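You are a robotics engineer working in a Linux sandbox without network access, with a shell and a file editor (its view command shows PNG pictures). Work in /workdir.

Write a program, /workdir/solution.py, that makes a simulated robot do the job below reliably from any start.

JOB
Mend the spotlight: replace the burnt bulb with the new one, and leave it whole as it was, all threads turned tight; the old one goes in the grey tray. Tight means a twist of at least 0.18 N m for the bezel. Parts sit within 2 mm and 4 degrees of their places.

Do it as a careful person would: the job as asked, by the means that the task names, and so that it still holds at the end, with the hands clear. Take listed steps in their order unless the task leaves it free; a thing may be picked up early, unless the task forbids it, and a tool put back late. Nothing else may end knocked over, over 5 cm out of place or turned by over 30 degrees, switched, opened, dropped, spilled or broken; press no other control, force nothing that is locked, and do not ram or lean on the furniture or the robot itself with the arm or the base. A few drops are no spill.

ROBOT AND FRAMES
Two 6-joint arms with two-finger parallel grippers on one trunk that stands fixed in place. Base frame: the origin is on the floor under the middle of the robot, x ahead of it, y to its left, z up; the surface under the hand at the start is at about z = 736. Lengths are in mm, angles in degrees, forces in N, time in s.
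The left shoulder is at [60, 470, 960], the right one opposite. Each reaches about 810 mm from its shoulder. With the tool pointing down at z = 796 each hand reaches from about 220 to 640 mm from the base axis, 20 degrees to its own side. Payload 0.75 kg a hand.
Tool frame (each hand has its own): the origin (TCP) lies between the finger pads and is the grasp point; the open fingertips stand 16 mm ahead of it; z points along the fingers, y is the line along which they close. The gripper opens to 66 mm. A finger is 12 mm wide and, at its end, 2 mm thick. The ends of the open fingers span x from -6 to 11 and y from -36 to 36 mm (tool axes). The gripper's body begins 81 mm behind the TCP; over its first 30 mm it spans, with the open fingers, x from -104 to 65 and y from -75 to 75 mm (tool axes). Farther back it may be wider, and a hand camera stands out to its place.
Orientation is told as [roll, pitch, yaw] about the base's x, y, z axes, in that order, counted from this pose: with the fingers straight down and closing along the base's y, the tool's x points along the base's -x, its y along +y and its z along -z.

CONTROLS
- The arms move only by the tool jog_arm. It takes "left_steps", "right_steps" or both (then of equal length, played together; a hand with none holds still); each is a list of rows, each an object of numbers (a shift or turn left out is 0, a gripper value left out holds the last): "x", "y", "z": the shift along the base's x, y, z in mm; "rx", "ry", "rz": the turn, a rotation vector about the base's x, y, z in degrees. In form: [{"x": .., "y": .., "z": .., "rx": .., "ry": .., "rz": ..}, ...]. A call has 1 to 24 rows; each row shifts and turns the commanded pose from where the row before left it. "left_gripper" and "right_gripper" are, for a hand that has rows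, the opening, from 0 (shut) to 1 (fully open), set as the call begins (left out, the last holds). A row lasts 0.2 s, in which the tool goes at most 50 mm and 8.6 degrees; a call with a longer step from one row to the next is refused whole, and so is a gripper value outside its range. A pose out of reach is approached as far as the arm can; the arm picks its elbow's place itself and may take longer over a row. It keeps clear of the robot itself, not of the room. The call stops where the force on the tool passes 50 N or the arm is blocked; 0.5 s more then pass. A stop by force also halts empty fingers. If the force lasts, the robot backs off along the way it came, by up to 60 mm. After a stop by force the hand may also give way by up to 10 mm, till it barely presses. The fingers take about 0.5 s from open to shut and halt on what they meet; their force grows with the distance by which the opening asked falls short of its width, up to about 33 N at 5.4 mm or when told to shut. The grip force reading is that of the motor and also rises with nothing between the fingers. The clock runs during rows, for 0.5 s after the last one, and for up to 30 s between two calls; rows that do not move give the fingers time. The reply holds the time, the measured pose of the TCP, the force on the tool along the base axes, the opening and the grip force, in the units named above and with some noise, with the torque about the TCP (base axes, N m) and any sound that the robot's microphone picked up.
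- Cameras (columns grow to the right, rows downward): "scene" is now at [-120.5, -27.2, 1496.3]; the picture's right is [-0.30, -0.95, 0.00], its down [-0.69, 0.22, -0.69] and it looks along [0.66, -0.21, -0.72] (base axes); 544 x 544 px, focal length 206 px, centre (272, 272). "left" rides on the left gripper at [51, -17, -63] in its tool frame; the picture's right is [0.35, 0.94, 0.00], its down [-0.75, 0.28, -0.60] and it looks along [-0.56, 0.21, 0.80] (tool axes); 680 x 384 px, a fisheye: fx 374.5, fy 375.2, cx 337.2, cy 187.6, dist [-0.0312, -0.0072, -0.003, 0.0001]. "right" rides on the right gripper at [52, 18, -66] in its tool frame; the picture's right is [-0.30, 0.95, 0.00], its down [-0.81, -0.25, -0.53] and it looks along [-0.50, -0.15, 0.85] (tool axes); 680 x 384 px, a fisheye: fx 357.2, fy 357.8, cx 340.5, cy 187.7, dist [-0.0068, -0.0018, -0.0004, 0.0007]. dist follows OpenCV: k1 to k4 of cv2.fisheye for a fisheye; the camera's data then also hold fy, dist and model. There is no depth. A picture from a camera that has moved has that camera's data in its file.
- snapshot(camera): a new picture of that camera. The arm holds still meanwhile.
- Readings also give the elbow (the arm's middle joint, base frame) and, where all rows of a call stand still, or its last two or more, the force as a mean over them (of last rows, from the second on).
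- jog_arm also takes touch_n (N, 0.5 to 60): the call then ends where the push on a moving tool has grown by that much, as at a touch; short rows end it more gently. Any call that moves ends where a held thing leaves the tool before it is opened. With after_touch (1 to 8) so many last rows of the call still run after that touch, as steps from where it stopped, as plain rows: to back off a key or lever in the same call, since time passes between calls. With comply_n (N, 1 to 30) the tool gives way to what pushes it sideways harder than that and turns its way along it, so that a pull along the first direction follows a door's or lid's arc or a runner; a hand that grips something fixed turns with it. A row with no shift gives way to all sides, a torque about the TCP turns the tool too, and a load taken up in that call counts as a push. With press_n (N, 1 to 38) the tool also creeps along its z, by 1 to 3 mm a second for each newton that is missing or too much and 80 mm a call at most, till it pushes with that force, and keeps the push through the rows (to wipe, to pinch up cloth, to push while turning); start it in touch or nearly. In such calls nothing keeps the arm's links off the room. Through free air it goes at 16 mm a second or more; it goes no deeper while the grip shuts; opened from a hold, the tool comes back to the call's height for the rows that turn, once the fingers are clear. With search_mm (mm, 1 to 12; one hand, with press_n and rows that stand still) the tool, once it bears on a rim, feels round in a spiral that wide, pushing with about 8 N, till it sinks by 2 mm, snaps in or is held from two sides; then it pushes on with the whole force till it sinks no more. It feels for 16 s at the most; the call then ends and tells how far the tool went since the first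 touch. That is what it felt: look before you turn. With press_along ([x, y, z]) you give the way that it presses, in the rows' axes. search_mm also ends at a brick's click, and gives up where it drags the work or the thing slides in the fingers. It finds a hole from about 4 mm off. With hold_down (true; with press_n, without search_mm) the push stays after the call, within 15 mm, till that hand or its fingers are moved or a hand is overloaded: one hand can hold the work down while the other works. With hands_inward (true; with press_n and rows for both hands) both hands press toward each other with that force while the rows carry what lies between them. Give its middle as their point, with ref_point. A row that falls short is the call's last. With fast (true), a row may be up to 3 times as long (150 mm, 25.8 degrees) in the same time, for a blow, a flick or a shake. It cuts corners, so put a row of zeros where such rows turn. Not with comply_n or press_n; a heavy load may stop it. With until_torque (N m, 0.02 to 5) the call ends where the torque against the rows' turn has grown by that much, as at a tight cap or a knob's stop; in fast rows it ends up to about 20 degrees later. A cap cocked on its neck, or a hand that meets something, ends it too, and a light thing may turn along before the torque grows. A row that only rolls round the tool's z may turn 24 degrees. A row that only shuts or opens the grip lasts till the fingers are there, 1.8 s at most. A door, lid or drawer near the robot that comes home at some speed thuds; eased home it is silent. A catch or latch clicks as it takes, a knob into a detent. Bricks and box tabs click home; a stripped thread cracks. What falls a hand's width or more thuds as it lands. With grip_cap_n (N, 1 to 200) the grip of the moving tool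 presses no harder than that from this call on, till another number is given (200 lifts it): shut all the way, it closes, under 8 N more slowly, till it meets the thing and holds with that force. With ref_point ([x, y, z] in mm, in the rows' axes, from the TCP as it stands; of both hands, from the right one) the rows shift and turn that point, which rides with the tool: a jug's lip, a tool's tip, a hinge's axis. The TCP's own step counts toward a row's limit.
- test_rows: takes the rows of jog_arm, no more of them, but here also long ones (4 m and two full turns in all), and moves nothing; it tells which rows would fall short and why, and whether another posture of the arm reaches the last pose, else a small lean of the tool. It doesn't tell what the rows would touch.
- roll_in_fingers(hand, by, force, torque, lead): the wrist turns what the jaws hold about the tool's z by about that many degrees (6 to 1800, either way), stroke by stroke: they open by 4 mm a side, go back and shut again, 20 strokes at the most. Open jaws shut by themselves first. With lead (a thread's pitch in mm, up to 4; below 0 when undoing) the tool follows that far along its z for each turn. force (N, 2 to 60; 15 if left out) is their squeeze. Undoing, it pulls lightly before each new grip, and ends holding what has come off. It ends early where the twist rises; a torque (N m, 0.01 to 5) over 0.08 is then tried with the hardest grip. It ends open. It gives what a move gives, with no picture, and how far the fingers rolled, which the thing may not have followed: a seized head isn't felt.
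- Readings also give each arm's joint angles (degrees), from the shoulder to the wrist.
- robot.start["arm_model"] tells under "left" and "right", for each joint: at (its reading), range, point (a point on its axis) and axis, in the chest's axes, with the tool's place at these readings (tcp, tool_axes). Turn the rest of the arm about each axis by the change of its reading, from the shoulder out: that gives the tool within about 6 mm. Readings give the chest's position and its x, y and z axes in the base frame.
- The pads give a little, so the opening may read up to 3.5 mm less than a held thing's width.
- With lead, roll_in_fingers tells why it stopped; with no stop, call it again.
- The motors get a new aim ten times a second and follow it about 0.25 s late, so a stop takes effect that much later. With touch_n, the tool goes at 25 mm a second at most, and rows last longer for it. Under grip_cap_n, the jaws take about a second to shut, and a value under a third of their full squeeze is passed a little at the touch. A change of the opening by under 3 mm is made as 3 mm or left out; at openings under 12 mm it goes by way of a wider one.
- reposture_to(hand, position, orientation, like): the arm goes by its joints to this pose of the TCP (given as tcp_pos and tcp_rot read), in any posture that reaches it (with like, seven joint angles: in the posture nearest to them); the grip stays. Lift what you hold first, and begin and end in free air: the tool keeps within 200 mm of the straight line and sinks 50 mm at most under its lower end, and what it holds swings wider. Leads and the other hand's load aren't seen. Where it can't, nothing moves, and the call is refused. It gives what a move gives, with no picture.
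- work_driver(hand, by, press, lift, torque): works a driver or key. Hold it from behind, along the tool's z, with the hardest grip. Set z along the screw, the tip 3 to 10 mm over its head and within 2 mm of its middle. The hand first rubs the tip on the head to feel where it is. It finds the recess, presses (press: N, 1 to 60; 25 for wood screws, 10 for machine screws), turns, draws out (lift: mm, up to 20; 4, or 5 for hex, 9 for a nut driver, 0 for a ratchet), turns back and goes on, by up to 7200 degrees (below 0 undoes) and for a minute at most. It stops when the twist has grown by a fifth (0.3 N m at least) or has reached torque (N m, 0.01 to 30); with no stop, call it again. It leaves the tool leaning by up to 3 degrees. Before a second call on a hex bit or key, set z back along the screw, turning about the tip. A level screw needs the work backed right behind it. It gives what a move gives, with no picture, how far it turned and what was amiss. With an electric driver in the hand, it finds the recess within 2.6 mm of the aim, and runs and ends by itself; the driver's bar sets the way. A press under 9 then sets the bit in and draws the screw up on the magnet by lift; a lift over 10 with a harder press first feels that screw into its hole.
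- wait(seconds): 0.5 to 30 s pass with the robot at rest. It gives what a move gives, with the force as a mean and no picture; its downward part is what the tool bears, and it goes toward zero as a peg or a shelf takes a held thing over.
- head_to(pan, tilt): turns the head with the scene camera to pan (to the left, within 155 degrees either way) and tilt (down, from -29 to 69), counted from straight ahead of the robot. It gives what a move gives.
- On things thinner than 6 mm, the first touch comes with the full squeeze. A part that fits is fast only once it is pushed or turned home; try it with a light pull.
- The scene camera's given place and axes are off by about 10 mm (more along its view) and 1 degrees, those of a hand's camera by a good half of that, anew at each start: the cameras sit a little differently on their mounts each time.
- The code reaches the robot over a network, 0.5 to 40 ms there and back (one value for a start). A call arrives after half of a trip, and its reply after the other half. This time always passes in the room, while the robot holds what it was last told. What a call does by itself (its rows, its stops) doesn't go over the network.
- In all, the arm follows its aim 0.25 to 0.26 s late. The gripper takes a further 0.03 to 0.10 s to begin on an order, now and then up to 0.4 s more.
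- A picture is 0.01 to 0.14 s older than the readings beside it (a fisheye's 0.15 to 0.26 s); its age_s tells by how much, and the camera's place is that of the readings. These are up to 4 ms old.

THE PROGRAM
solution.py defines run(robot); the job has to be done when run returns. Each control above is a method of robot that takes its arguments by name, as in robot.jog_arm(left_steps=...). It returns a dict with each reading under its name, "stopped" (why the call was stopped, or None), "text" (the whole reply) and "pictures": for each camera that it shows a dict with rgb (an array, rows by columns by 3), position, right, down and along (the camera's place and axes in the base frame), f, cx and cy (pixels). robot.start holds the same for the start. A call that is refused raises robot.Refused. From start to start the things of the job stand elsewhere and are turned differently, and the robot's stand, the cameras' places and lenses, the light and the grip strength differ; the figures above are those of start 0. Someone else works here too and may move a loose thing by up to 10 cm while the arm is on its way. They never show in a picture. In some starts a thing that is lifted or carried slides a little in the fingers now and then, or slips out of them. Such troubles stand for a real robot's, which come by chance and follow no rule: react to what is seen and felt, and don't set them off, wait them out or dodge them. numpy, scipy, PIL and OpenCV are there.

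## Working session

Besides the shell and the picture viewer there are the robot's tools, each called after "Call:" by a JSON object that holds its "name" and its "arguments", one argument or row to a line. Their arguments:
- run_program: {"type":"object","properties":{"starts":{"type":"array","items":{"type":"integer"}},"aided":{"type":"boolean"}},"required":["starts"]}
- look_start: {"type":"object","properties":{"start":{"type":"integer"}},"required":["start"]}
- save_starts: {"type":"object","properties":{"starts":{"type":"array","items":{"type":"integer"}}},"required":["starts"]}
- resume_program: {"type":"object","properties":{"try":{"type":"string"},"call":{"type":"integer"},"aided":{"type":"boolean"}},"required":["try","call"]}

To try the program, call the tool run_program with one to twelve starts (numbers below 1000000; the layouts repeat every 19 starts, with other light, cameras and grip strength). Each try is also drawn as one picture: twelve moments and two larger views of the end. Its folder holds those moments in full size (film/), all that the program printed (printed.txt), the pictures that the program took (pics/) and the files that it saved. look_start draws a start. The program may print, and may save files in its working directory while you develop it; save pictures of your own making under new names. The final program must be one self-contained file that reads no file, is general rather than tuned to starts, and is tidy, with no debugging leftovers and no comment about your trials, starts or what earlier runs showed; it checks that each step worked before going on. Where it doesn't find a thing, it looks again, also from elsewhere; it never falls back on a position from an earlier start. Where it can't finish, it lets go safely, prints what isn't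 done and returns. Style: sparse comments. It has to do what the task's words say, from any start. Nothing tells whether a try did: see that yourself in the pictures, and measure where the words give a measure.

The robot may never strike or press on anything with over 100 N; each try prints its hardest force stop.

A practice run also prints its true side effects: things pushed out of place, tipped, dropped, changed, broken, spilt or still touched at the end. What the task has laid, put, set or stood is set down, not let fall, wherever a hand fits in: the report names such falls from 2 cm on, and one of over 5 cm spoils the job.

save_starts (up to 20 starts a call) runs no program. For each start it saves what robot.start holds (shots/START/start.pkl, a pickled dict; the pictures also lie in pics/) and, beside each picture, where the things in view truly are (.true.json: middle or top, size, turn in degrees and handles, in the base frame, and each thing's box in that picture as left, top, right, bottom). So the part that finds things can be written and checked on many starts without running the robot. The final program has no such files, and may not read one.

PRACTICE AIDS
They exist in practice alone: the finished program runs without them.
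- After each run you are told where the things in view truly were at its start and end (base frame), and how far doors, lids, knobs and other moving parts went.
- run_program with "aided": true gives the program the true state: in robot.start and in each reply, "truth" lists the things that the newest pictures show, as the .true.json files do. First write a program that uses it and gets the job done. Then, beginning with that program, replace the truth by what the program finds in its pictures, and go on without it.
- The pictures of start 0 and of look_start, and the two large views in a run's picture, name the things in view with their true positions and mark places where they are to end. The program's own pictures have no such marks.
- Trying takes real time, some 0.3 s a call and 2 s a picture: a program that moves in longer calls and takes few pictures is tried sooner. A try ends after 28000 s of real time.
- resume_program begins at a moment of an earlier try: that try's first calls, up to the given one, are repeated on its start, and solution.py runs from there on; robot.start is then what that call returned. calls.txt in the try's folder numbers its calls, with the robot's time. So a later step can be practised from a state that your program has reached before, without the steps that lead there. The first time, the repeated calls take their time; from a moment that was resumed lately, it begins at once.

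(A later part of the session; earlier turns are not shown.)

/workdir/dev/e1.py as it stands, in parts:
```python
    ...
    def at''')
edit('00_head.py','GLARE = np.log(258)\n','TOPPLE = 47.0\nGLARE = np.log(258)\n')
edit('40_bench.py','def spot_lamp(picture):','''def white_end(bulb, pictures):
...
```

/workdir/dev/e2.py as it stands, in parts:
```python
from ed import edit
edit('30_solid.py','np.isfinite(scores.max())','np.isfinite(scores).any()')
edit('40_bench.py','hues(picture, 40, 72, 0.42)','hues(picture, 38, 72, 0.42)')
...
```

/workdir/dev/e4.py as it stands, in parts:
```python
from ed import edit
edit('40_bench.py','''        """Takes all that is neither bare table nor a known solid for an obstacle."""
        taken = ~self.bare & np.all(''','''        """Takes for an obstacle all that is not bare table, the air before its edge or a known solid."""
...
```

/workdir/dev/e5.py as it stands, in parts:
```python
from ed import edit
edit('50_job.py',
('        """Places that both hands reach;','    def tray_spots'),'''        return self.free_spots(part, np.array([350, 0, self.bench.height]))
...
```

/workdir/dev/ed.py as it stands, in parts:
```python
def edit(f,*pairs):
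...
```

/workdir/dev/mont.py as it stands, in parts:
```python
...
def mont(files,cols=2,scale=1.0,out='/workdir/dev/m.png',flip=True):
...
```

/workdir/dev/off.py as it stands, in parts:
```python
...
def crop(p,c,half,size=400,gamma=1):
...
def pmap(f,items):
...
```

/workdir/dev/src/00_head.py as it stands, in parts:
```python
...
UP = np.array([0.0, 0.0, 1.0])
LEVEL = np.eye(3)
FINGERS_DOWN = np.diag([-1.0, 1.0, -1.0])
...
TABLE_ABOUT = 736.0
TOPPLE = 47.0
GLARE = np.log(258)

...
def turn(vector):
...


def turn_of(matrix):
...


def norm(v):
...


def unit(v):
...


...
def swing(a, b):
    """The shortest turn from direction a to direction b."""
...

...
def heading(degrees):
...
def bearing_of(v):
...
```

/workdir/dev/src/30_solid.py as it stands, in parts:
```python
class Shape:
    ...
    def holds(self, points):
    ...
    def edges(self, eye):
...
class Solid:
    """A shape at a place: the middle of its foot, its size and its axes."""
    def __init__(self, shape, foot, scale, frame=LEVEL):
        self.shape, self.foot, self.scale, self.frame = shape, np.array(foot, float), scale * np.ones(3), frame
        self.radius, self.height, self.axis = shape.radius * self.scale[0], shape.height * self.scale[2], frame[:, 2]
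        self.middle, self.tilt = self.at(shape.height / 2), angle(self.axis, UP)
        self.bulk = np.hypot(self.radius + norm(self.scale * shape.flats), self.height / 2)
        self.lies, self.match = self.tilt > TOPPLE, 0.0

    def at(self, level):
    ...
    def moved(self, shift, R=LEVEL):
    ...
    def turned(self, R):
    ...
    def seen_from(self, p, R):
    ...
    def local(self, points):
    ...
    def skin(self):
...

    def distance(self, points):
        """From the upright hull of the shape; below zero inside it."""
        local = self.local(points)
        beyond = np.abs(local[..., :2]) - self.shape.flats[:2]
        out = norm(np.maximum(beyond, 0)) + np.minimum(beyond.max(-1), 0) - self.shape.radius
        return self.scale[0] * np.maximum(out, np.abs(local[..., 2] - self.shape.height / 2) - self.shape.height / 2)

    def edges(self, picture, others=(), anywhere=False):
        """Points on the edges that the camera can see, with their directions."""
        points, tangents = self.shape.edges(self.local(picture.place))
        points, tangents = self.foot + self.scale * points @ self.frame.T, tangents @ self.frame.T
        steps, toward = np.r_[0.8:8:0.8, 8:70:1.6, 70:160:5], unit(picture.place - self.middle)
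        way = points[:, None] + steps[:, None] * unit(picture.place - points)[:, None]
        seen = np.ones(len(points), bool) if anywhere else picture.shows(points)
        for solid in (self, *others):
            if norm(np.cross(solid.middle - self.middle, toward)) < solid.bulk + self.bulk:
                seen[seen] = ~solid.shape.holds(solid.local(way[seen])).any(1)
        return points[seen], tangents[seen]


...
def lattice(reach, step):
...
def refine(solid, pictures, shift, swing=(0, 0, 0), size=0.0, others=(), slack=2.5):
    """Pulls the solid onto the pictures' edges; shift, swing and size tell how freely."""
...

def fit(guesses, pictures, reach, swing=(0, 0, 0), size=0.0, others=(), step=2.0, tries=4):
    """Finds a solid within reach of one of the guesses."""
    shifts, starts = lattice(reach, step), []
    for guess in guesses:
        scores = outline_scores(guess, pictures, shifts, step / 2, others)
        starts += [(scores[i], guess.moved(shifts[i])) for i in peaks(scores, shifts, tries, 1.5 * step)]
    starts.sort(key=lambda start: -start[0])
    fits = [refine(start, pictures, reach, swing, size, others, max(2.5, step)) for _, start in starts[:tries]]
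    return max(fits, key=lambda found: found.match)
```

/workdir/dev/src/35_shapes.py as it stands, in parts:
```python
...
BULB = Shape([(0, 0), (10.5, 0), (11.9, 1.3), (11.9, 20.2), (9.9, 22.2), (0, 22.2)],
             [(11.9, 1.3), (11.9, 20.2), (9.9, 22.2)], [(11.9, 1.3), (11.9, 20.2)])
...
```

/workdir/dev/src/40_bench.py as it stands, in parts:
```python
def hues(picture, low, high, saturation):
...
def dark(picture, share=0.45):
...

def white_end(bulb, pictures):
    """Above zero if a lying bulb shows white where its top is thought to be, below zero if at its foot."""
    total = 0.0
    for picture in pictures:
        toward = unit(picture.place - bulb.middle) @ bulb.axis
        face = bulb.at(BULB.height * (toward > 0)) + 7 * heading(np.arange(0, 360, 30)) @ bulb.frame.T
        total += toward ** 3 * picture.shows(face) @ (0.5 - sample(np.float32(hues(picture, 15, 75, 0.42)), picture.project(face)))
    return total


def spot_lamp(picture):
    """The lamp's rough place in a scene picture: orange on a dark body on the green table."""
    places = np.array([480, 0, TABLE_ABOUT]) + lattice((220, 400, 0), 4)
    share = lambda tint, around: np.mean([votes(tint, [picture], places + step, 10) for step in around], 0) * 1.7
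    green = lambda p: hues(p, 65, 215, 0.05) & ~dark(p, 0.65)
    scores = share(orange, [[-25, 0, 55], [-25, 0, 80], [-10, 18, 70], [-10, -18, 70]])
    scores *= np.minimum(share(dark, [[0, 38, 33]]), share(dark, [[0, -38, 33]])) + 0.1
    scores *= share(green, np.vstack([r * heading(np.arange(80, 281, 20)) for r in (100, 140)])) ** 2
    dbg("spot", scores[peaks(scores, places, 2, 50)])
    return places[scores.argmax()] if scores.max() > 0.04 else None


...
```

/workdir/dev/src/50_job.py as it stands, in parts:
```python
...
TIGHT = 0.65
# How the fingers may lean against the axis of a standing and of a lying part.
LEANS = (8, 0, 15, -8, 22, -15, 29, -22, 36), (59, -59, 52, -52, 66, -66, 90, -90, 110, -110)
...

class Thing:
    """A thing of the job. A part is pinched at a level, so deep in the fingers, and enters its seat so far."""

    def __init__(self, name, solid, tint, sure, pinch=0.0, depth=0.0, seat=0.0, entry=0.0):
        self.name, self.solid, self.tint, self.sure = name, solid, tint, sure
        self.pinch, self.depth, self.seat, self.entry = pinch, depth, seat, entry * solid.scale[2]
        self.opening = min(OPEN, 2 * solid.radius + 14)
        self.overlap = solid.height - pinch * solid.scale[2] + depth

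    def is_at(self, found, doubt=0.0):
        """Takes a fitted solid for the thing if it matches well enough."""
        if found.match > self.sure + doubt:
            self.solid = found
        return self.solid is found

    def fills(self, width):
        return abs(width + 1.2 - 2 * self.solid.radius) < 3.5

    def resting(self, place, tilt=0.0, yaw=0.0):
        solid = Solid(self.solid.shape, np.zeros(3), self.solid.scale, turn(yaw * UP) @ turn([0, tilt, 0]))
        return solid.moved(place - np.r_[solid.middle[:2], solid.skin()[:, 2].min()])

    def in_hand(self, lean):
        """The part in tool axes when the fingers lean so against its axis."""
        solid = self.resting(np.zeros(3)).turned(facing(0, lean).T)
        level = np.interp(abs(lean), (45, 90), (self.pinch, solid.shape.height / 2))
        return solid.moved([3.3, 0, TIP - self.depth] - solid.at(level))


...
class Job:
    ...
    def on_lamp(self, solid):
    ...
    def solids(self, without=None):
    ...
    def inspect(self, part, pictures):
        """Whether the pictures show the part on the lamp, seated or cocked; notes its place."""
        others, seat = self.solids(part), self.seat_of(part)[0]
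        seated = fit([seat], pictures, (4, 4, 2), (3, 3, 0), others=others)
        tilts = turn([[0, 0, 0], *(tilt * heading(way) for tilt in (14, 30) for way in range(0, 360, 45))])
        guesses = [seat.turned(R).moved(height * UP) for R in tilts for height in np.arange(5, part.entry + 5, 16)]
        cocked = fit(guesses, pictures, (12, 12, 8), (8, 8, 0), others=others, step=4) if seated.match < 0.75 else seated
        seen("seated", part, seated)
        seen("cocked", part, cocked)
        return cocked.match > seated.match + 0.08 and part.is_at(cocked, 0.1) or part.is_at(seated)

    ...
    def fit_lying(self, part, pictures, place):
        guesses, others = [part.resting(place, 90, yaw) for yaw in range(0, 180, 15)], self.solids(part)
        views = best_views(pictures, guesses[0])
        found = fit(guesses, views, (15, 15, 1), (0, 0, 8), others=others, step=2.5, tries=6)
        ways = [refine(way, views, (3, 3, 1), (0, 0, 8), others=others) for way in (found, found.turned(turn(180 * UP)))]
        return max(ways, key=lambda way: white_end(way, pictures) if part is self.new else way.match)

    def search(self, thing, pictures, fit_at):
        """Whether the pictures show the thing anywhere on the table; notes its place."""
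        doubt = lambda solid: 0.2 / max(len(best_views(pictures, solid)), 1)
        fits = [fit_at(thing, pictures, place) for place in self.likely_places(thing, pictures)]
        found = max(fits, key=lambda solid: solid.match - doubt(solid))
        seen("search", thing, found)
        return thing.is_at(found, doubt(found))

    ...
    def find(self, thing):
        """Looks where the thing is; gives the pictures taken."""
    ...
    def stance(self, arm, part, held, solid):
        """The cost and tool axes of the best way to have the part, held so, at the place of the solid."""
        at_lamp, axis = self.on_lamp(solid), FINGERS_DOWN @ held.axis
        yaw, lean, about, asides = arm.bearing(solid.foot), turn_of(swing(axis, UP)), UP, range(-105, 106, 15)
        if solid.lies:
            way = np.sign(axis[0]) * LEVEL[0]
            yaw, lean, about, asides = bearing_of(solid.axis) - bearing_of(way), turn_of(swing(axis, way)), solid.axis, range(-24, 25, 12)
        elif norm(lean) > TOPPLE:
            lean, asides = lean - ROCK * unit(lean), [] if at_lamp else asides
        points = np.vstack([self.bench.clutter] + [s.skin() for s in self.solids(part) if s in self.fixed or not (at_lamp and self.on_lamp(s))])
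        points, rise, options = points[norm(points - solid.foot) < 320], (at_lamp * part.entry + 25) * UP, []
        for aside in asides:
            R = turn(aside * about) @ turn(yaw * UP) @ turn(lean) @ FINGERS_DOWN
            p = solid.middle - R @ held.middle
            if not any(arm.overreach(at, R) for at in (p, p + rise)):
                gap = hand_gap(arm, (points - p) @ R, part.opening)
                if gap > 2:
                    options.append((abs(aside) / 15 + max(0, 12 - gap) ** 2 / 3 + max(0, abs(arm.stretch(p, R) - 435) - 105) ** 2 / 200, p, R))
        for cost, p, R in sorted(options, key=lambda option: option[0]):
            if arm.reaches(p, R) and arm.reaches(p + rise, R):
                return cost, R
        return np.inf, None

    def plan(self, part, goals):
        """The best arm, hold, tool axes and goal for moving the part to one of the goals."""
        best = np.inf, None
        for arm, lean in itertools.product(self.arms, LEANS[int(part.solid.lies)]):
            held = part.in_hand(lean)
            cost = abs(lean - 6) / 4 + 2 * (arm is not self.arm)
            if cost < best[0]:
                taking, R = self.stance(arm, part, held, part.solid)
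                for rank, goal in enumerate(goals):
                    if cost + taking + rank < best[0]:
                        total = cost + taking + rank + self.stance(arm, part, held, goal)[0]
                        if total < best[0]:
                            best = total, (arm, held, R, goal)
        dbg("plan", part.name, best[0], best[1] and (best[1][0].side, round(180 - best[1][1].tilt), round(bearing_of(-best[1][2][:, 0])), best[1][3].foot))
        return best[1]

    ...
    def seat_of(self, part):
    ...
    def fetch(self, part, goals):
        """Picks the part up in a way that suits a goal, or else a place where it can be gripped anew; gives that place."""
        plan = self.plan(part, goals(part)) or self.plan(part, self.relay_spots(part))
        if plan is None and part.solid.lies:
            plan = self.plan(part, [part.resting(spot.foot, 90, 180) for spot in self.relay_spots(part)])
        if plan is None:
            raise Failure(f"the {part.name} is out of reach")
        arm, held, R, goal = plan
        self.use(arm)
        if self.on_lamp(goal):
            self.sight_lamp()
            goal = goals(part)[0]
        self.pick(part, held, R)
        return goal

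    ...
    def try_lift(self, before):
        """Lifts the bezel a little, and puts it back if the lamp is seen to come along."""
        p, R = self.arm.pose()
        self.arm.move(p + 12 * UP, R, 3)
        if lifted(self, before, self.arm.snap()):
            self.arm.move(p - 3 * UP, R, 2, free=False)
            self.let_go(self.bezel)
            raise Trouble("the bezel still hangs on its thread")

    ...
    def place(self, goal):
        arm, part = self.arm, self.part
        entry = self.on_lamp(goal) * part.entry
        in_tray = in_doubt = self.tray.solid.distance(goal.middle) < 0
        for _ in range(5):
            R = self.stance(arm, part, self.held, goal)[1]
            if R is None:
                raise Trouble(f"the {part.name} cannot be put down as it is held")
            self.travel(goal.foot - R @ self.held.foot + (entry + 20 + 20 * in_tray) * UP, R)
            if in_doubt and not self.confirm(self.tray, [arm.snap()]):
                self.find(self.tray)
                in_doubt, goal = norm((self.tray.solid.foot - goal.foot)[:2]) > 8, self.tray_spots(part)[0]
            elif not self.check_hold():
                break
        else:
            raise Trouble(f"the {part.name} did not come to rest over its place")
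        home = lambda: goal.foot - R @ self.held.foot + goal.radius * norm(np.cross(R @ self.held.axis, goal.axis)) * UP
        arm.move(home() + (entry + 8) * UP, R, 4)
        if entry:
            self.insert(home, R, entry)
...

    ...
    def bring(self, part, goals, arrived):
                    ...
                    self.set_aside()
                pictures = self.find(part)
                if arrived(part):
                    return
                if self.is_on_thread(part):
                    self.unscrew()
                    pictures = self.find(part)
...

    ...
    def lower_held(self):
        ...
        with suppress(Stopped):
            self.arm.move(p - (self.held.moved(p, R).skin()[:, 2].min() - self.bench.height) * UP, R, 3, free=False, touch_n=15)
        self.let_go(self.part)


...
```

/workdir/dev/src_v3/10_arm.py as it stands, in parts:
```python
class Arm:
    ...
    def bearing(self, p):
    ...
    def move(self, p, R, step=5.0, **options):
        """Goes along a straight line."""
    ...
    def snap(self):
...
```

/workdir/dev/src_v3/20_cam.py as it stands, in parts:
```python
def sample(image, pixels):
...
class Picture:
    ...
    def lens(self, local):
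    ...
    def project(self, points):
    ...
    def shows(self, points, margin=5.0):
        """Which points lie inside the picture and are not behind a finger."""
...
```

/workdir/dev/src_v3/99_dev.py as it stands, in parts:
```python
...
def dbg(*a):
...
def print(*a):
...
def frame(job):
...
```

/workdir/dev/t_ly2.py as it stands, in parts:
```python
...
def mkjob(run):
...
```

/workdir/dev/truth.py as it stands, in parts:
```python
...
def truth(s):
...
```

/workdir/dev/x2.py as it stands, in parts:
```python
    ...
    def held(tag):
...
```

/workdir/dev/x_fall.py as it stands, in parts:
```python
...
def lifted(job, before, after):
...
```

```bash
cd /workdir/dev && cat > t_ly7.py <<'E'
from t_ly2 import *
ims=[]
for run in ('029_start103','029_start100','029_start106','029_start108'):
    job,P,S,upto=mkjob(run)
    c,_,_,foot,sc,fr,m=[f for f in S['fits'] if f[1]=='search' and f[2]=='new bulb'][-1]; b=Solid(BULB,foot,sc,fr)
    Q=[p for p in P.values() if p.call<=c and p.truth['new bulb']['tilt']>60]; print(run,m,white_end(b,Q))
    Q.sort(key=lambda p:-abs(white_end(b,[p])))
    for p in Q[:7]:
        t=unit(p.place-b.middle)@b.axis; face=b.at(BULB.height*(t>0))+7*heading(np.arange(0,360,30))@b.frame.T
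        print('  ',p.call,round(t,2),round(white_end(b,[p]),2),np.median(sample(cv2.cvtColor(p.soft/255,cv2.COLOR_RGB2HSV),p.project(face)),0))
        ims.append(crop(p,b.middle,30,200))
mont(ims,7)
E
python3 t_ly7.py
```

```text
029_start103 0.6722208389257394 1.4739471780674915
   531 -0.86 -3.76 [70.99  0.12  0.58]
   535 -0.83 3.41 [26.97  0.86  1.  ]
   473 -0.71 -2.17 [29.79  0.1   0.65]
   519 -0.7 2.07 [18.68  0.88  0.45]
   527 -0.63 1.5 [19.04  0.91  0.49]
   543 -0.61 1.35 [23.41  0.77  0.6 ]
   469 -0.52 -0.77 [31.98  0.13  0.6 ]
029_start100 0.6330610464280332 3.7623848776295343
   603 0.58 1.16 [52.47  0.18  0.71]
   571 0.49 0.72 [52.96  0.12  0.84]
   502 0.48 0.56 [33.06  0.15  0.73]
   587 0.46 0.55 [57.64  0.1   0.81]
   522 0.42 0.34 [31.37  0.13  0.81]
   474 0.32 0.13 [34.21  0.13  0.74]
   450 0.31 0.1 [39.36  0.19  0.65]
029_start106 0.6825843764688401 6.3716992042904375
   566 0.74 2.42 [27.75  0.19  0.58]
   534 0.56 1.08 [18.45  0.15  0.81]
   465 0.51 0.7 [73.06  0.11  0.69]
   461 -0.48 0.68 [54.98  0.67  0.5 ]
   493 -0.44 0.5 [55.52  0.63  0.54]
   550 0.43 0.48 [24.9   0.09  0.69]
   485 0.44 0.42 [61.82  0.12  0.79]
029_start108 0.6442433318721222 7.995292426557837
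   583 0.79 3.0 [86.96  0.13  0.82]
   502 0.71 2.11 [47.93  0.18  0.68]
   567 0.56 0.99 [85.25  0.12  0.62]
   519 0.5 0.69 [48.27  0.21  0.73]
   506 0.48 0.5 [48.05  0.18  0.79]
   551 0.58 0.49 [78.62  0.17  0.62]
   531 0.23 0.07 [50.61  0.24  0.72]
```

View /workdir/dev/m.png

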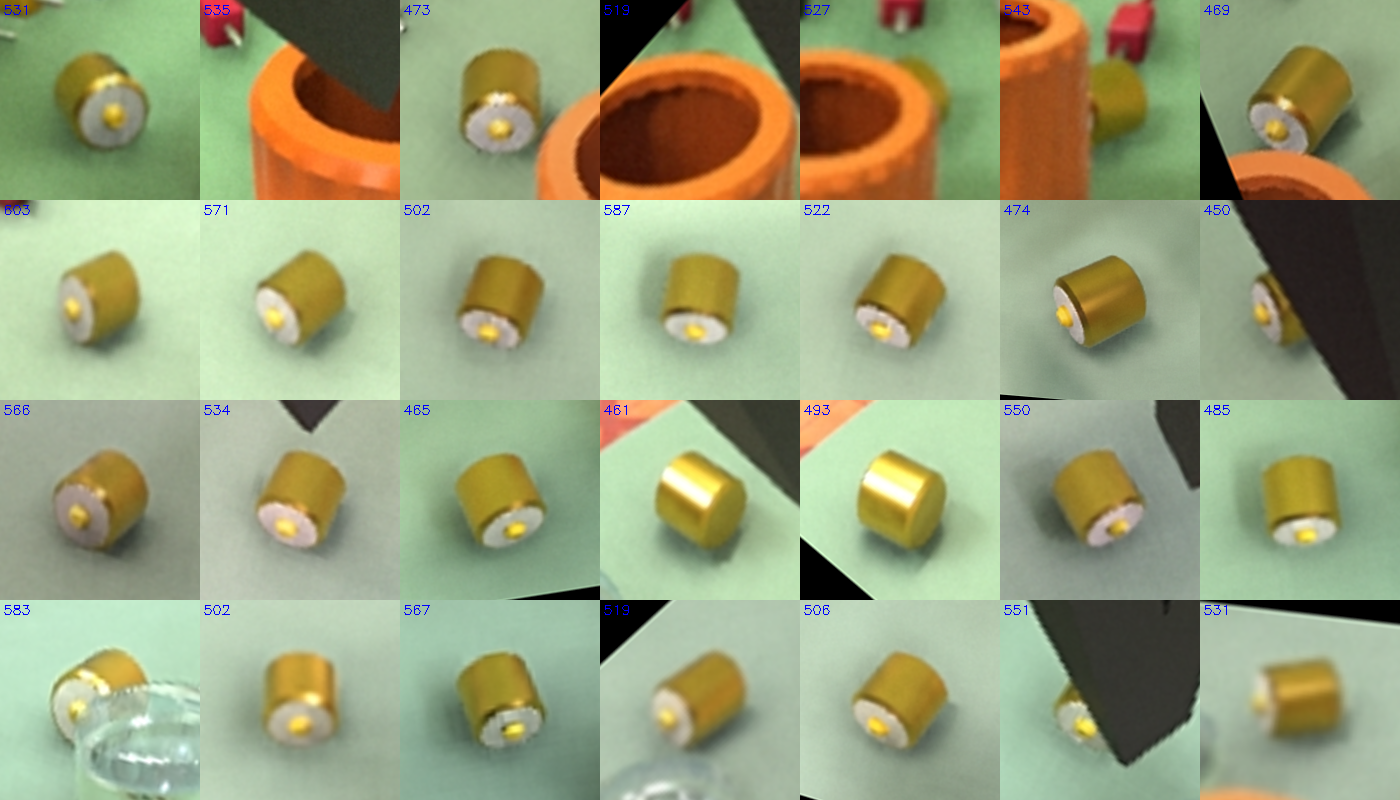

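```bash
cd /workdir/dev && cat > t_lift.py <<'E'
from t_ly2 import *
import os
def one(run):
    job,P,S,upto=mkjob(run); out=[];ims=[]
    for l in open(f'/workdir/runs/{run}/dbg.txt'):
        m=re.match(r'#(\d+) LIFT (\w+)',l)
        if not m: continue
        c=int(m[1]); a=P[c]; b=P[max(k for k in P if k<c)]; upto(b.call); bz=job.bezel.solid; held=bz.seen_from(b.tcp,b.tool).moved(a.tcp,a.tool); k=bz.scale[0]
        disk=lattice((17,17,0),1.5); disk=disk[norm(disk)<17]*k
        px=b.project(bz.at(60)+disk); ok=b.shows(bz.at(60)+disk); d=norm(sample(a.soft,px)-sample(b.soft,px))[ok]
        hu=lambda p:sample(np.float32(hues(p,0,45,.6)|dark(p,.3)),px)[ok].mean()
        r=[]
        for s in (job.fixed[1],job.reflector.solid):
            mv=s.seen_from(b.tcp,b.tool).moved(a.tcp,a.tool)
            r.append('%.2f %.2f %.2f n%d'%(refine(s,[b],(1,1,1),others=[bz]).match,refine(s,[a],(1,1,1),others=[held]).match,refine(mv,[a],(1,1,1),others=[held]).match,len(s.edges(a,[held])[0])))
        tz=lambda n:a.truth[n]['centre'][2]-b.truth[n]['centre'][2]
        out.append(f"{run} {m[2]:5} lift {(a.tcp-b.tcp)[2]:.1f} true {tz('bezel')} {tz('lens')} diff {np.median(d):.0f} {(d>40).mean():.2f} wall {hu(b):.2f} {hu(a):.2f} body {r[0]} refl {r[1]}")
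        ims+=[crop(b,bz.at(55),45,170),crop(a,held.at(55),45,170)]
    return out,ims[:4]
R=pmap(one,sorted(os.path.basename(d) for d in glob.glob('/workdir/runs/029_*')))
print('\n'.join(sum([r[0] for r in R],[]))); mont(sum([r[1] for r in R],[]),8)
E
python3 t_lift.py; cd ..; grep "^#\(6[5-7].\) " runs/029_start102/dbg.txt | cut -c1-150; grep "^#\(49.\|50.\) " runs/029_start101/dbg.txt | cut -c1-150;  grep " run " runs/029_start108/dbg.txt | tail -6;  grep " run " runs/029_start101/dbg.txt | tail -6
```

```text
029_start100 True  lift 4.6 true 5.0 5.0 diff 6 0.03 wall 0.00 0.00 body 0.59 0.45 0.57 n32 refl 0.49 0.35 0.53 n64
029_start100 False lift 11.1 true 11.0 0.0 diff 32 0.44 wall 0.30 0.67 body 0.64 0.66 0.42 n36 refl 0.62 0.61 0.20 n48
029_start101 True  lift 1.8 true 1.0 2.0 diff 17 0.12 wall 0.09 0.06 body 0.57 0.64 0.54 n30 refl 0.51 0.44 0.50 n35
029_start101 False lift 10.2 true 10.0 0.0 diff 23 0.47 wall 0.50 0.94 body 0.56 0.54 0.34 n27 refl 0.47 0.44 0.15 n10
029_start102 True  lift 1.4 true 2.0 1.0 diff 7 0.02 wall 0.00 0.00 body 0.45 0.54 0.34 n17 refl 0.46 0.43 0.44 n66
029_start102 False lift 9.5 true 10.0 0.0 diff 23 0.36 wall 0.23 0.51 body 0.41 0.38 0.26 n24 refl 0.49 0.55 0.34 n55
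029_start103 True  lift 2.8 true 4.0 3.0 diff 31 0.28 wall 0.15 0.07 body 0.56 0.58 0.55 n42 refl 0.48 0.38 0.52 n51
029_start103 False lift 10.5 true 11.0 0.0 diff 31 0.48 wall 0.45 0.85 body 0.61 0.67 0.53 n37 refl 0.49 0.44 0.16 n16
029_start104 True  lift 7.6 true 7.0 7.0 diff 7 0.05 wall 0.00 0.00 body 0.58 0.47 0.63 n44 refl 0.43 0.31 0.44 n54
029_start104 False lift 9.5 true 10.0 0.0 diff 55 0.57 wall 0.18 0.59 body 0.62 0.64 0.42 n48 refl 0.53 0.54 0.24 n45
029_start106 True  lift 4.7 true 5.0 4.0 diff 6 0.03 wall 0.01 0.01 body 0.52 0.29 0.59 n21 refl 0.57 0.27 0.54 n48
029_start106 False lift 10.8 true 11.0 0.0 diff 43 0.52 wall 0.30 0.70 body 0.46 0.48 0.27 n21 refl 0.55 0.55 0.22 n41
029_start107 True  lift 6.3 true 6.0 6.0 diff 5 0.04 wall 0.01 0.00 body 0.43 0.34 0.42 n20 refl 0.53 0.35 0.56 n41
029_start107 False lift 11.1 true 11.0 0.0 diff 51 0.60 wall 0.30 0.74 body 0.40 0.38 0.10 n13 refl 0.57 0.46 0.20 n44
029_start108 True  lift 3.4 true 4.0 3.0 diff 3 0.01 wall 0.01 0.00 body 0.45 0.58 0.30 n35 refl 0.50 0.42 0.52 n61
029_start108 False lift 11.6 true 11.0 0.0 diff 48 0.53 wall 0.33 0.77 body 0.56 0.54 0.48 n33 refl 0.54 0.51 0.12 n36
029_start109 True  lift 5.1 true 5.0 5.0 diff 10 0.04 wall 0.00 0.00 body 0.55 0.58 0.44 n39 refl 0.40 0.51 0.40 n42
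029_start109 False lift 12.4 true 13.0 0.0 diff 46 0.52 wall 0.27 0.70 body 0.62 0.66 0.47 n44 refl 0.65 0.58 0.08 n41
#653 confirm bezel [408.5 228.8 760.8] d [-0.2  0.2  0. ] tilt 90.0 m 0.54 err [-0.5 -0.4  0.8] tt 90 
#653 confirm scrap tray [464.4 -37.6 733.5] d [-6. -6.  0.] tilt 0.0 m 0.00 err [-6.8 -4.7  1.9] tt 0 
#657 confirm scrap tray [470.7 -33.2 733.5] d [ 0.3 -1.6  0. ] tilt 0.0 m 0.65 err [-0.6 -0.2  1.9] tt 0 
#657 confirm bezel [408.5 228.8 760.8] d [-0. -0.  0.] tilt 90.0 m 0.54 err [-0.5 -0.4  0.8] tt 90 
#657 confirm burnt bulb [472.2 -34.1 736.5] d [-0.1 -1.2  0. ] tilt 0.0 m 0.80 err [-0.1 -1.2  0.5] tt 0 
#657 plan bezel inf None
#657 plan bezel 19.37 ('left', 52, -156, array([358. , 142.8, 732.5]))
#662 confirm bezel [410.3 229.5 760.9] d [1.8 0.7 0.1] tilt 90.0 m 0.52 err [ 1.6 -0.   0.9] tt 90 
#671 shut [-0.   0.2 -0.5] [-0.   0.3 -0.7] w 58.2 Tz -0.14
#673 confirm bezel [408.9 229.7 760.8] d [-1.3  0.1 -0. ] tilt 90.0 m 0.29 err [1.8 7.7 0.8] tt 90 
#676 PRINT Trying again: the left arm stopped: stopped in row 6 (left hand): the held thing left the tool; the commanded pose is now the measured one
#491 confirm scrap tray [ 422.1 -115.2  741.7] d [-0.3 -2.3 -0. ] tilt 0.0 m 0.55 err [-0.2 -1.3  0.2] tt 0 
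#493 hold same burnt bulb [ 422.5 -113.3  785.8] d [-0.1 -0.3 -0. ] tilt 0.2 m 0.55 err [ 0.1 -0.5  0.9] tt 1 
#493 hold free burnt bulb [ 423.1 -112.9  785.3] d [ 0.5  0.1 -0.5] tilt 1.1 m 0.58 err [ 0.6 -0.1  0.4] tt 1 
#495 down [ 0.7  1.6 -0.1] [ 0.5 -0.1 -0.4] w 23.5 Tz 0.06
#503 confirm burnt bulb [ 424.3 -109.8  745.7] d [1.9 3.1 0. ] tilt 0.0 m 0.75 err [-0.  -0.9  0.8] tt 0 
#507 confirm new bulb [395.3 138.1 741.7] d [-6. -6.  0.] tilt 0.0 m 0.00 err [-6.  -6.9  0.8] tt 0 
#948 run 57.69 0.14
#949 run 58.4 0.28
#958 run -51.12 0.15
#959 run -48.1 0.21
#960 run -44.51 0.13
#961 run -40.62 1.53
#986 run 34.28 -0.08
#987 run 23.5 0.08
#988 run 12.8 0.09
#989 run 0.49 0.02
#990 run -10.96 0.08
#991 run -17.92 1.29
```

View /workdir/dev/m.png

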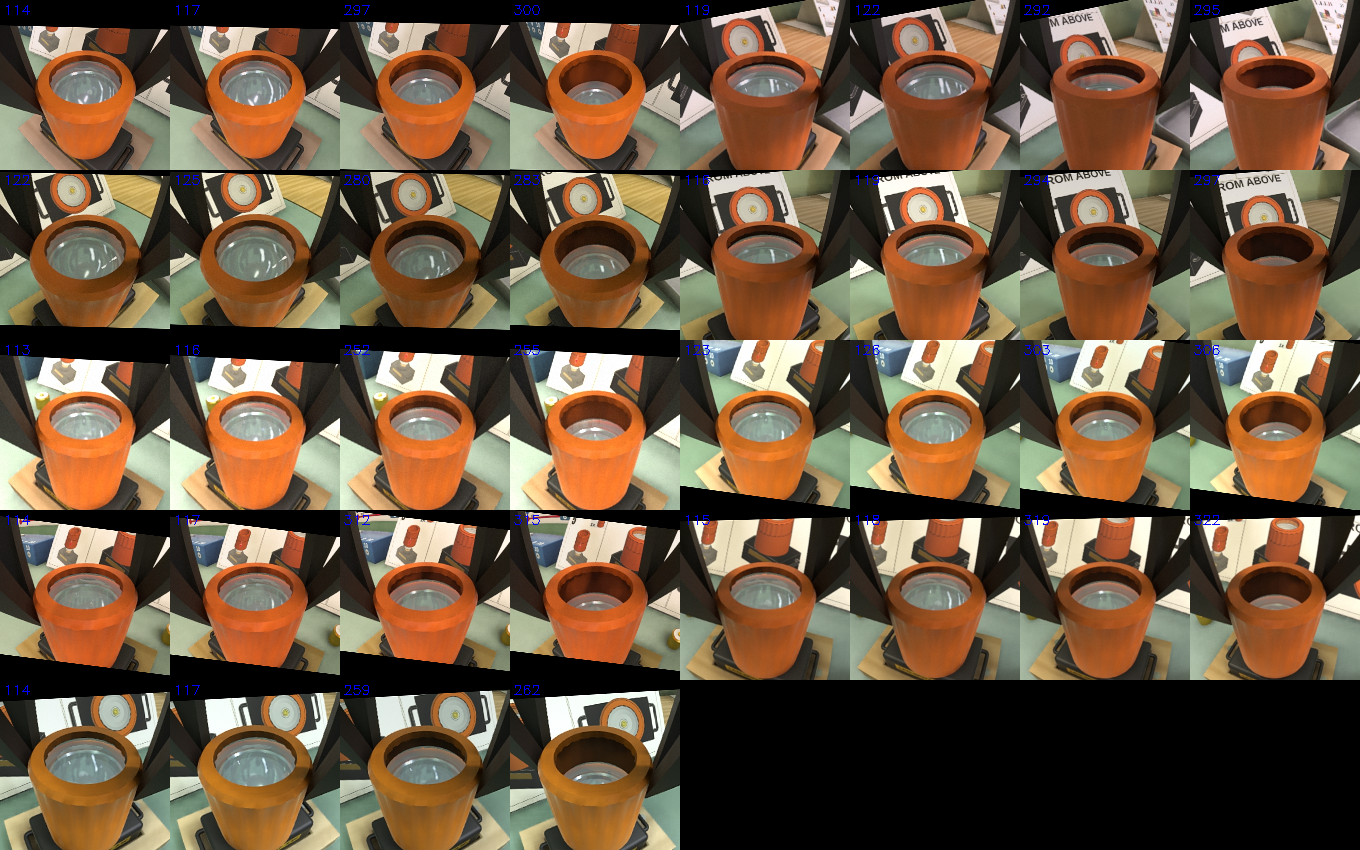

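```bash
cd /workdir/dev && cat > e6.py <<'E'
from ed import edit
edit('00_head.py','TOPPLE = 47.0\n','')
edit('30_solid.py',
'self.lies, self.match = self.tilt > TOPPLE, 0.0','self.quarters, self.match = round(self.tilt / 90), 0.0',
'''    def distance(self, points):''','''    def lowest(self):
        return self.skin()[:, 2].min()

    def distance(self, points):''',
'''    def edges(self, picture, others=(), anywhere=False):''','''    def hides(self, points, eye):
        steps = np.r_[0.8:8:0.8, 8:70:1.6, 70:160:5]
        return self.shape.holds(self.local(points[:, None] + steps[:, None] * unit(eye - points)[:, None])).any(1)

    def edges(self, picture, others=(), anywhere=False):''',
('        steps, toward = np.r_','        seen = np.ones'),'''        toward = unit(picture.place - self.middle)
''',
'seen[seen] = ~solid.shape.holds(solid.local(way[seen])).any(1)','seen[seen] = ~solid.hides(points[seen], picture.place)',
'''    return max(fits, key=lambda found: found.match)
''','''    if step > 3:
        fits.append(fit([best_of(fits)], pictures, np.minimum(reach, 4), swing, size, others, tries=tries))
    return best_of(fits)
''',
'def fit(guesses,','''def best_of(fits):
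    return max(fits, key=lambda solid: solid.match)


def fit(guesses,''')
edit('40_bench.py',('def white_end(','def spot_lamp'),'''def top_is_white(bulb, pictures, others):
    """Above zero if the bulb's white end shows where its top is thought to be, below zero if at its foot."""
    total = 0.0
    for picture in pictures:
        toward = unit(picture.place - bulb.middle) @ bulb.axis
        face = bulb.at(BULB.height * (toward > 0)) + 7 * heading(np.arange(0, 360, 30)) @ bulb.frame.T
        shown = picture.shows(face) & ~np.any([solid.hides(face, picture.place) for solid in others], 0)
        total += toward ** 3 * shown @ (0.5 - sample(np.float32(hues(picture, 15, 85, 0.42)), picture.project(face)))
    return total


def inner_wall(picture, pixels):
    """The share of these pixels of the bezel's opening that show its wall and not the lens."""
    return sample(np.float32(hues(picture, 0, 45, 0.6) | dark(picture, 0.3)), pixels).mean()


''')
edit('50_job.py',
('# How the fingers may lean','class Thing'),'''# How the fingers may lean against the axis of a part that is upright, lying or upside down.
LEANS = (8, 0, 15, -8, 22, -15, 29, -22, 36), (59, -59, 52, -52, 66, -66, 90, -90, 110, -110), (149, -149, 142, -142, 156, -156)
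# A part that is being turned up is set down so far short of its rest, and rocks into it.
ROCK = 28.0


''',
'solid.skin()[:, 2].min()])','solid.lowest()])',
'np.interp(abs(lean), (45, 90), (self.pinch, solid.shape.height / 2))','np.interp(abs(lean), (45, 135), (self.pinch, solid.shape.height - self.pinch))',
'seated = fit([seat], pictures,','seated = fit([seat, part.solid], pictures,',
('        ways = [refine(way, views','    def search'),'''        return best_of(refine(way, views, (3, 3, 1), (0, 0, 8), others=others) for way in (found, found.turned(turn(180 * UP))))

''',
('        at_lamp, axis = self','        points = np.vstack([self.bench.clutter] + [s.skin()'),'''        at_lamp, axis = self.on_lamp(solid), FINGERS_DOWN @ held.axis
        yaw, way, about, asides = arm.bearing(solid.foot), np.sign(solid.axis[2]) * UP, UP, range(-105, 106, 15)
        if solid.quarters == 1:
            way = np.sign(axis[0]) * LEVEL[0]
            yaw, about, asides = bearing_of(solid.axis) - bearing_of(way), solid.axis, range(-24, 25, 12)
        lean = turn_of(swing(axis, way))
        if norm(lean) > 47:
            lean, asides = lean - ROCK * unit(lean), [] if at_lamp else asides
''',
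'LEANS[int(part.solid.lies)]','LEANS[part.solid.quarters]',
'if plan is None and part.solid.lies:','if plan is None and part.solid.quarters:',
'''        if lifted(self, before, self.arm.snap()):
''','''        disc = lattice((17, 17, 0), 1.5)
        opening = before.project(self.source.at(60) + self.source.scale * disc[norm(disc) < 17])
        after = self.arm.snap()
        dbg("LIFT", inner_wall(before, opening), inner_wall(after, opening), after.tcp - before.tcp)
        if inner_wall(after, opening) < min(inner_wall(before, opening) + 0.1, 0.8):
''',
('        home = lambda: goal.foot','        arm.move(home() + (entry + 8)'),'''        home = lambda: np.r_[(goal.foot - R @ self.held.foot)[:2], goal.lowest() - self.held.moved(0, R).lowest()]
''',
'''                pictures = self.find(part)
                if arrived(part):''','''                pictures = self.find(part)
                dbg("white", top_is_white(part.solid, pictures, self.solids(part))) if part is self.new else None
                if part is self.new and top_is_white(part.solid, pictures, self.solids(part)) < -0.1:
                    part.solid = part.solid.turned(turn(180 * part.solid.frame[:, 0]))
                if arrived(part):''',
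'self.held.moved(p, R).skin()[:, 2].min()','self.held.moved(p, R).lowest()')
E
python3 e6.py; grep -n "lies" src/*.py; cat > t_w.py <<'E'
from t_ly2 import *
import os
def one(run):
    job,P,S,upto=mkjob(run); out=[]
    for c,tag,name,foot,sc,fr,m in S['fits']:
        if name=='new bulb' and tag in('confirm','seated') and m>.45 and c in P and P[c].truth['new bulb']['tilt']<9:
            upto(c); b=Solid(BULB,foot,sc,fr); p=P[c]; face=b.at(22.2)+7*heading(np.arange(0,360,30))
            out.append('%.1f/%.2f'%(top_is_white(b,[p],job.solids(job.new)),np.median(sample(cv2.cvtColor(p.soft/255,cv2.COLOR_RGB2HSV),p.project(face)),0)[1]))
    return run+' '+' '.join(out)
print('\n'.join(pmap(one,sorted(os.path.basename(d) for d in glob.glob('/workdir/runs/02[6-9]_*')))))
job,P,S,upto=mkjob('029_start105'); upto(80); job.bezel.solid=job.seat_of(job.bezel)[0]; job.inspect(job.bezel,[P[k] for k in P if 80<k<93])
E
python3 t_w.py
```

```text
src/20_cam.py:191:    """Shifts and turns the arm's frame so that what it saw lies on what the other arm saw; gives the turn."""
src/30_solid.py:151:    """For each pixel the offset of the likeliest edge along its normal, and how clear it is."""
026_start10 0.0/0.15 0.0/0.15 0.4/0.04 3.9/0.01 3.6/0.04 3.2/0.06 2.1/0.18 2.5/0.07 2.5/0.10
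026_start11 1.7/0.09 1.6/0.07 1.2/0.06 2.6/0.00 0.0/0.06 1.7/0.03 0.5/0.15 3.9/0.07 4.0/0.08
026_start12 4.6/0.17 2.8/0.17 3.7/0.16 3.9/0.19 0.9/0.15 3.1/0.19 2.0/0.20 2.7/0.09 2.8/0.15
026_start14 0.0/0.19 0.0/0.10 0.0/0.10 3.7/0.05 1.4/0.03 3.3/0.09 2.2/0.14 3.8/0.07 4.0/0.07
026_start2 3.4/0.10 3.4/0.01 2.9/0.04 3.9/0.00 0.0/0.16 3.6/0.16 2.4/0.18 3.7/0.12 3.7/0.13
026_start3 1.2/0.05 1.1/0.04 0.8/0.05 2.5/0.04 0.0/0.07 2.5/0.03 1.2/0.14 0.8/0.03 4.0/0.07
026_start4 3.5/0.05 3.2/0.01 2.8/0.03 3.7/0.00 3.7/0.00 4.0/0.13 2.9/0.15 3.8/0.00 3.8/0.00
026_start5 0.0/0.26 0.0/0.26 0.0/0.26 3.7/0.00 3.7/0.00 3.5/0.03 4.3/0.01 3.3/0.01 3.9/0.06 3.8/0.01
026_start6 2.5/0.09 2.5/0.09 2.0/0.11 2.5/0.02 0.0/0.16 3.1/0.08 1.7/0.12 2.4/0.10 2.4/0.11
026_start7 0.0/0.16 0.0/0.15 0.0/0.15 3.9/0.09 3.9/0.09 3.9/0.13 2.6/0.13 3.6/0.13 3.5/0.14
026_start8 1.7/0.02 1.3/0.03 0.0/0.15 3.9/0.05 1.2/0.02 3.4/0.12 2.2/0.19 3.8/0.09 2.8/0.13
026_start9 1.6/0.04 1.4/0.02 1.1/0.03 1.5/0.01 0.0/0.13 1.0/0.00 0.3/0.14 3.7/0.00 3.7/0.00
027_start15 3.9/0.09 3.8/0.09 4.0/0.10 2.6/0.01 0.0/0.06 4.0/0.15 3.0/0.17 3.7/0.18 3.7/0.18
027_start16 0.0/0.15 0.0/0.16 0.0/0.16 4.0/0.00 4.0/0.00 3.7/0.04 2.6/0.20 3.8/0.03 3.9/0.07
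027_start17 0.0/0.09 0.0/0.08 0.0/0.09 5.6/0.00 3.9/0.00 3.9/0.00 4.4/0.04 3.3/0.04 3.7/0.03 3.8/0.04
027_start18 0.0/0.18 0.0/0.19 0.0/0.19 3.9/0.14 0.0/0.78 4.3/0.14 3.3/0.14 3.7/0.04 3.8/0.13
027_start200 3.8/0.23 3.6/0.23 3.7/0.23 3.8/0.23 3.6/0.23 3.7/0.31 2.6/0.38 2.5/0.30 2.6/0.33
027_start201 1.5/0.04 1.5/0.04 1.2/0.04 2.6/0.07 0.0/0.12 0.4/0.07 5.8/0.14 5.8/0.19 3.9/0.06 0.0/0.16 3.3/0.07 2.1/0.03 3.9/0.06 3.8/0.04
027_start202 0.0/0.15 1.0/0.03 0.0/0.16 3.8/0.00 1.0/0.04 3.3/0.07 2.2/0.08 3.9/0.02 2.6/0.03
027_start203 2.2/0.13 2.0/0.12 1.6/0.12 1.6/0.14 0.0/0.16 2.0/0.10 0.7/0.12 0.7/0.02 4.0/0.15
027_start204 0.8/0.19 0.4/0.18 0.0/0.16 3.8/0.15 1.4/0.13 3.5/0.15 2.4/0.21 3.6/0.15 3.7/0.15
027_start205 3.9/0.00 3.9/0.00 3.9/0.00 2.7/0.09 0.0/0.34 3.9/0.10 2.9/0.10 3.8/0.03 3.8/0.10
027_start206 0.0/0.14 0.0/0.14 0.0/0.15 3.8/0.03 3.8/0.03 3.8/0.06 2.7/0.08 3.9/0.06 3.9/0.08
027_start207 0.0/0.18 0.0/0.51 0.0/0.52 3.9/0.01 3.9/0.01 3.9/0.20 3.0/0.21 3.9/0.08 3.9/0.15
028_start208 0.0/0.50 0.0/0.48
028_start209 0.0/0.19 0.0/0.19 0.0/0.19 3.8/0.11 3.8/0.11 3.7/0.18 2.6/0.17
028_start210 0.0/0.30 0.0/0.21 0.0/0.21 1.6/0.01 0.5/0.10 1.5/0.18 0.5/0.20 0.8/0.02 4.1/0.13
028_start211 3.7/0.11 3.5/0.11 3.0/0.11 4.0/0.11 0.0/0.42 4.1/0.16 3.0/0.18 3.8/0.11 0.0/0.41 4.0/0.15 3.2/0.20 3.9/0.13 3.9/0.13
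028_start212 1.1/0.05 1.1/0.07 0.8/0.06 2.7/0.00 0.0/0.27 1.5/0.19 0.3/0.24
028_start213 3.4/0.04 2.4/0.03 2.2/0.00 0.0/0.16 3.8/0.00 3.8/0.00 3.7/0.07 2.5/0.06 3.8/0.00 3.7/0.04
028_start214 2.3/0.10 2.4/0.06 2.3/0.04 3.8/0.09 3.8/0.09 3.9/0.09 2.9/0.23 3.8/0.14 3.9/0.13 3.8/0.13
028_start215 3.4/0.00
028_start216 3.9/0.02 3.9/0.00
028_start217 0.0/0.17 0.0/0.03 0.0/0.01 0.0/0.01 3.8/0.02 1.3/0.05 2.9/0.03 1.8/0.09 2.5/0.03 2.7/0.04
028_start218 1.9/0.03 1.9/0.08
028_start219 1.9/0.05 3.8/0.05 4.9/0.08 2.9/0.05 4.8/0.08 3.9/0.08 2.8/0.06 3.3/0.12 2.1/0.22 2.5/0.11 2.3/0.14
029_start100 0.0/0.12 0.0/0.14 0.0/0.14 0.0/0.12 3.8/0.10 3.8/0.10 4.0/0.11 3.0/0.15 3.8/0.00 0.0/0.37 4.1/0.04 3.0/0.10 3.8/0.02 3.8/0.07
029_start101 2.8/0.08 2.8/0.08 1.0/0.11 1.0/0.12 1.6/0.04 0.0/0.25 3.1/0.11 1.8/0.10 2.5/0.11 2.6/0.11
029_start102 0.0/0.15 0.0/0.50 1.7/0.03 0.0/0.18 4.0/0.10 4.0/0.10 2.8/0.08 4.3/0.13 3.4/0.13 3.7/0.15 3.9/0.15
029_start103 0.9/0.10 0.0/0.30 0.0/0.19 0.0/0.13 3.9/0.09 1.2/0.11 2.9/0.14 1.7/0.19
029_start104 1.6/0.02 1.6/0.03 0.7/0.13 1.2/0.02 1.5/0.00 0.0/0.66 0.8/0.00 0.2/0.17 3.9/0.00 3.9/0.00
029_start105 
029_start106 2.8/0.00 2.7/0.00 1.6/0.03 1.3/0.03 2.7/0.00 0.0/0.26 1.6/0.00 0.6/0.18 4.0/0.05 4.0/0.05 4.4/0.01 3.3/0.10 3.9/0.06 3.8/0.00
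029_start107 0.0/0.17 0.0/0.31 1.1/0.03 1.4/0.17 3.9/0.20 1.0/0.16 2.9/0.20 1.5/0.22 3.8/0.08 3.9/0.07
029_start108 1.9/0.05 2.0/0.01 1.9/0.03 1.6/0.01 1.6/0.01 0.0/0.29 2.2/0.15 1.0/0.14 3.7/0.00 3.7/0.00 2.8/0.04 1.6/0.15 3.7/0.02 3.8/0.00
029_start109 0.0/0.11 0.0/0.12 0.8/0.07 0.0/0.07 3.7/0.00 1.4/0.03 3.0/0.08 1.8/0.13 3.9/0.08 4.0/0.07
   seated bezel [526.05  80.69 808.71] axis 177 m 0.40
   cocked bezel [526.06  80.67 804.81] axis -93 m 0.76
```

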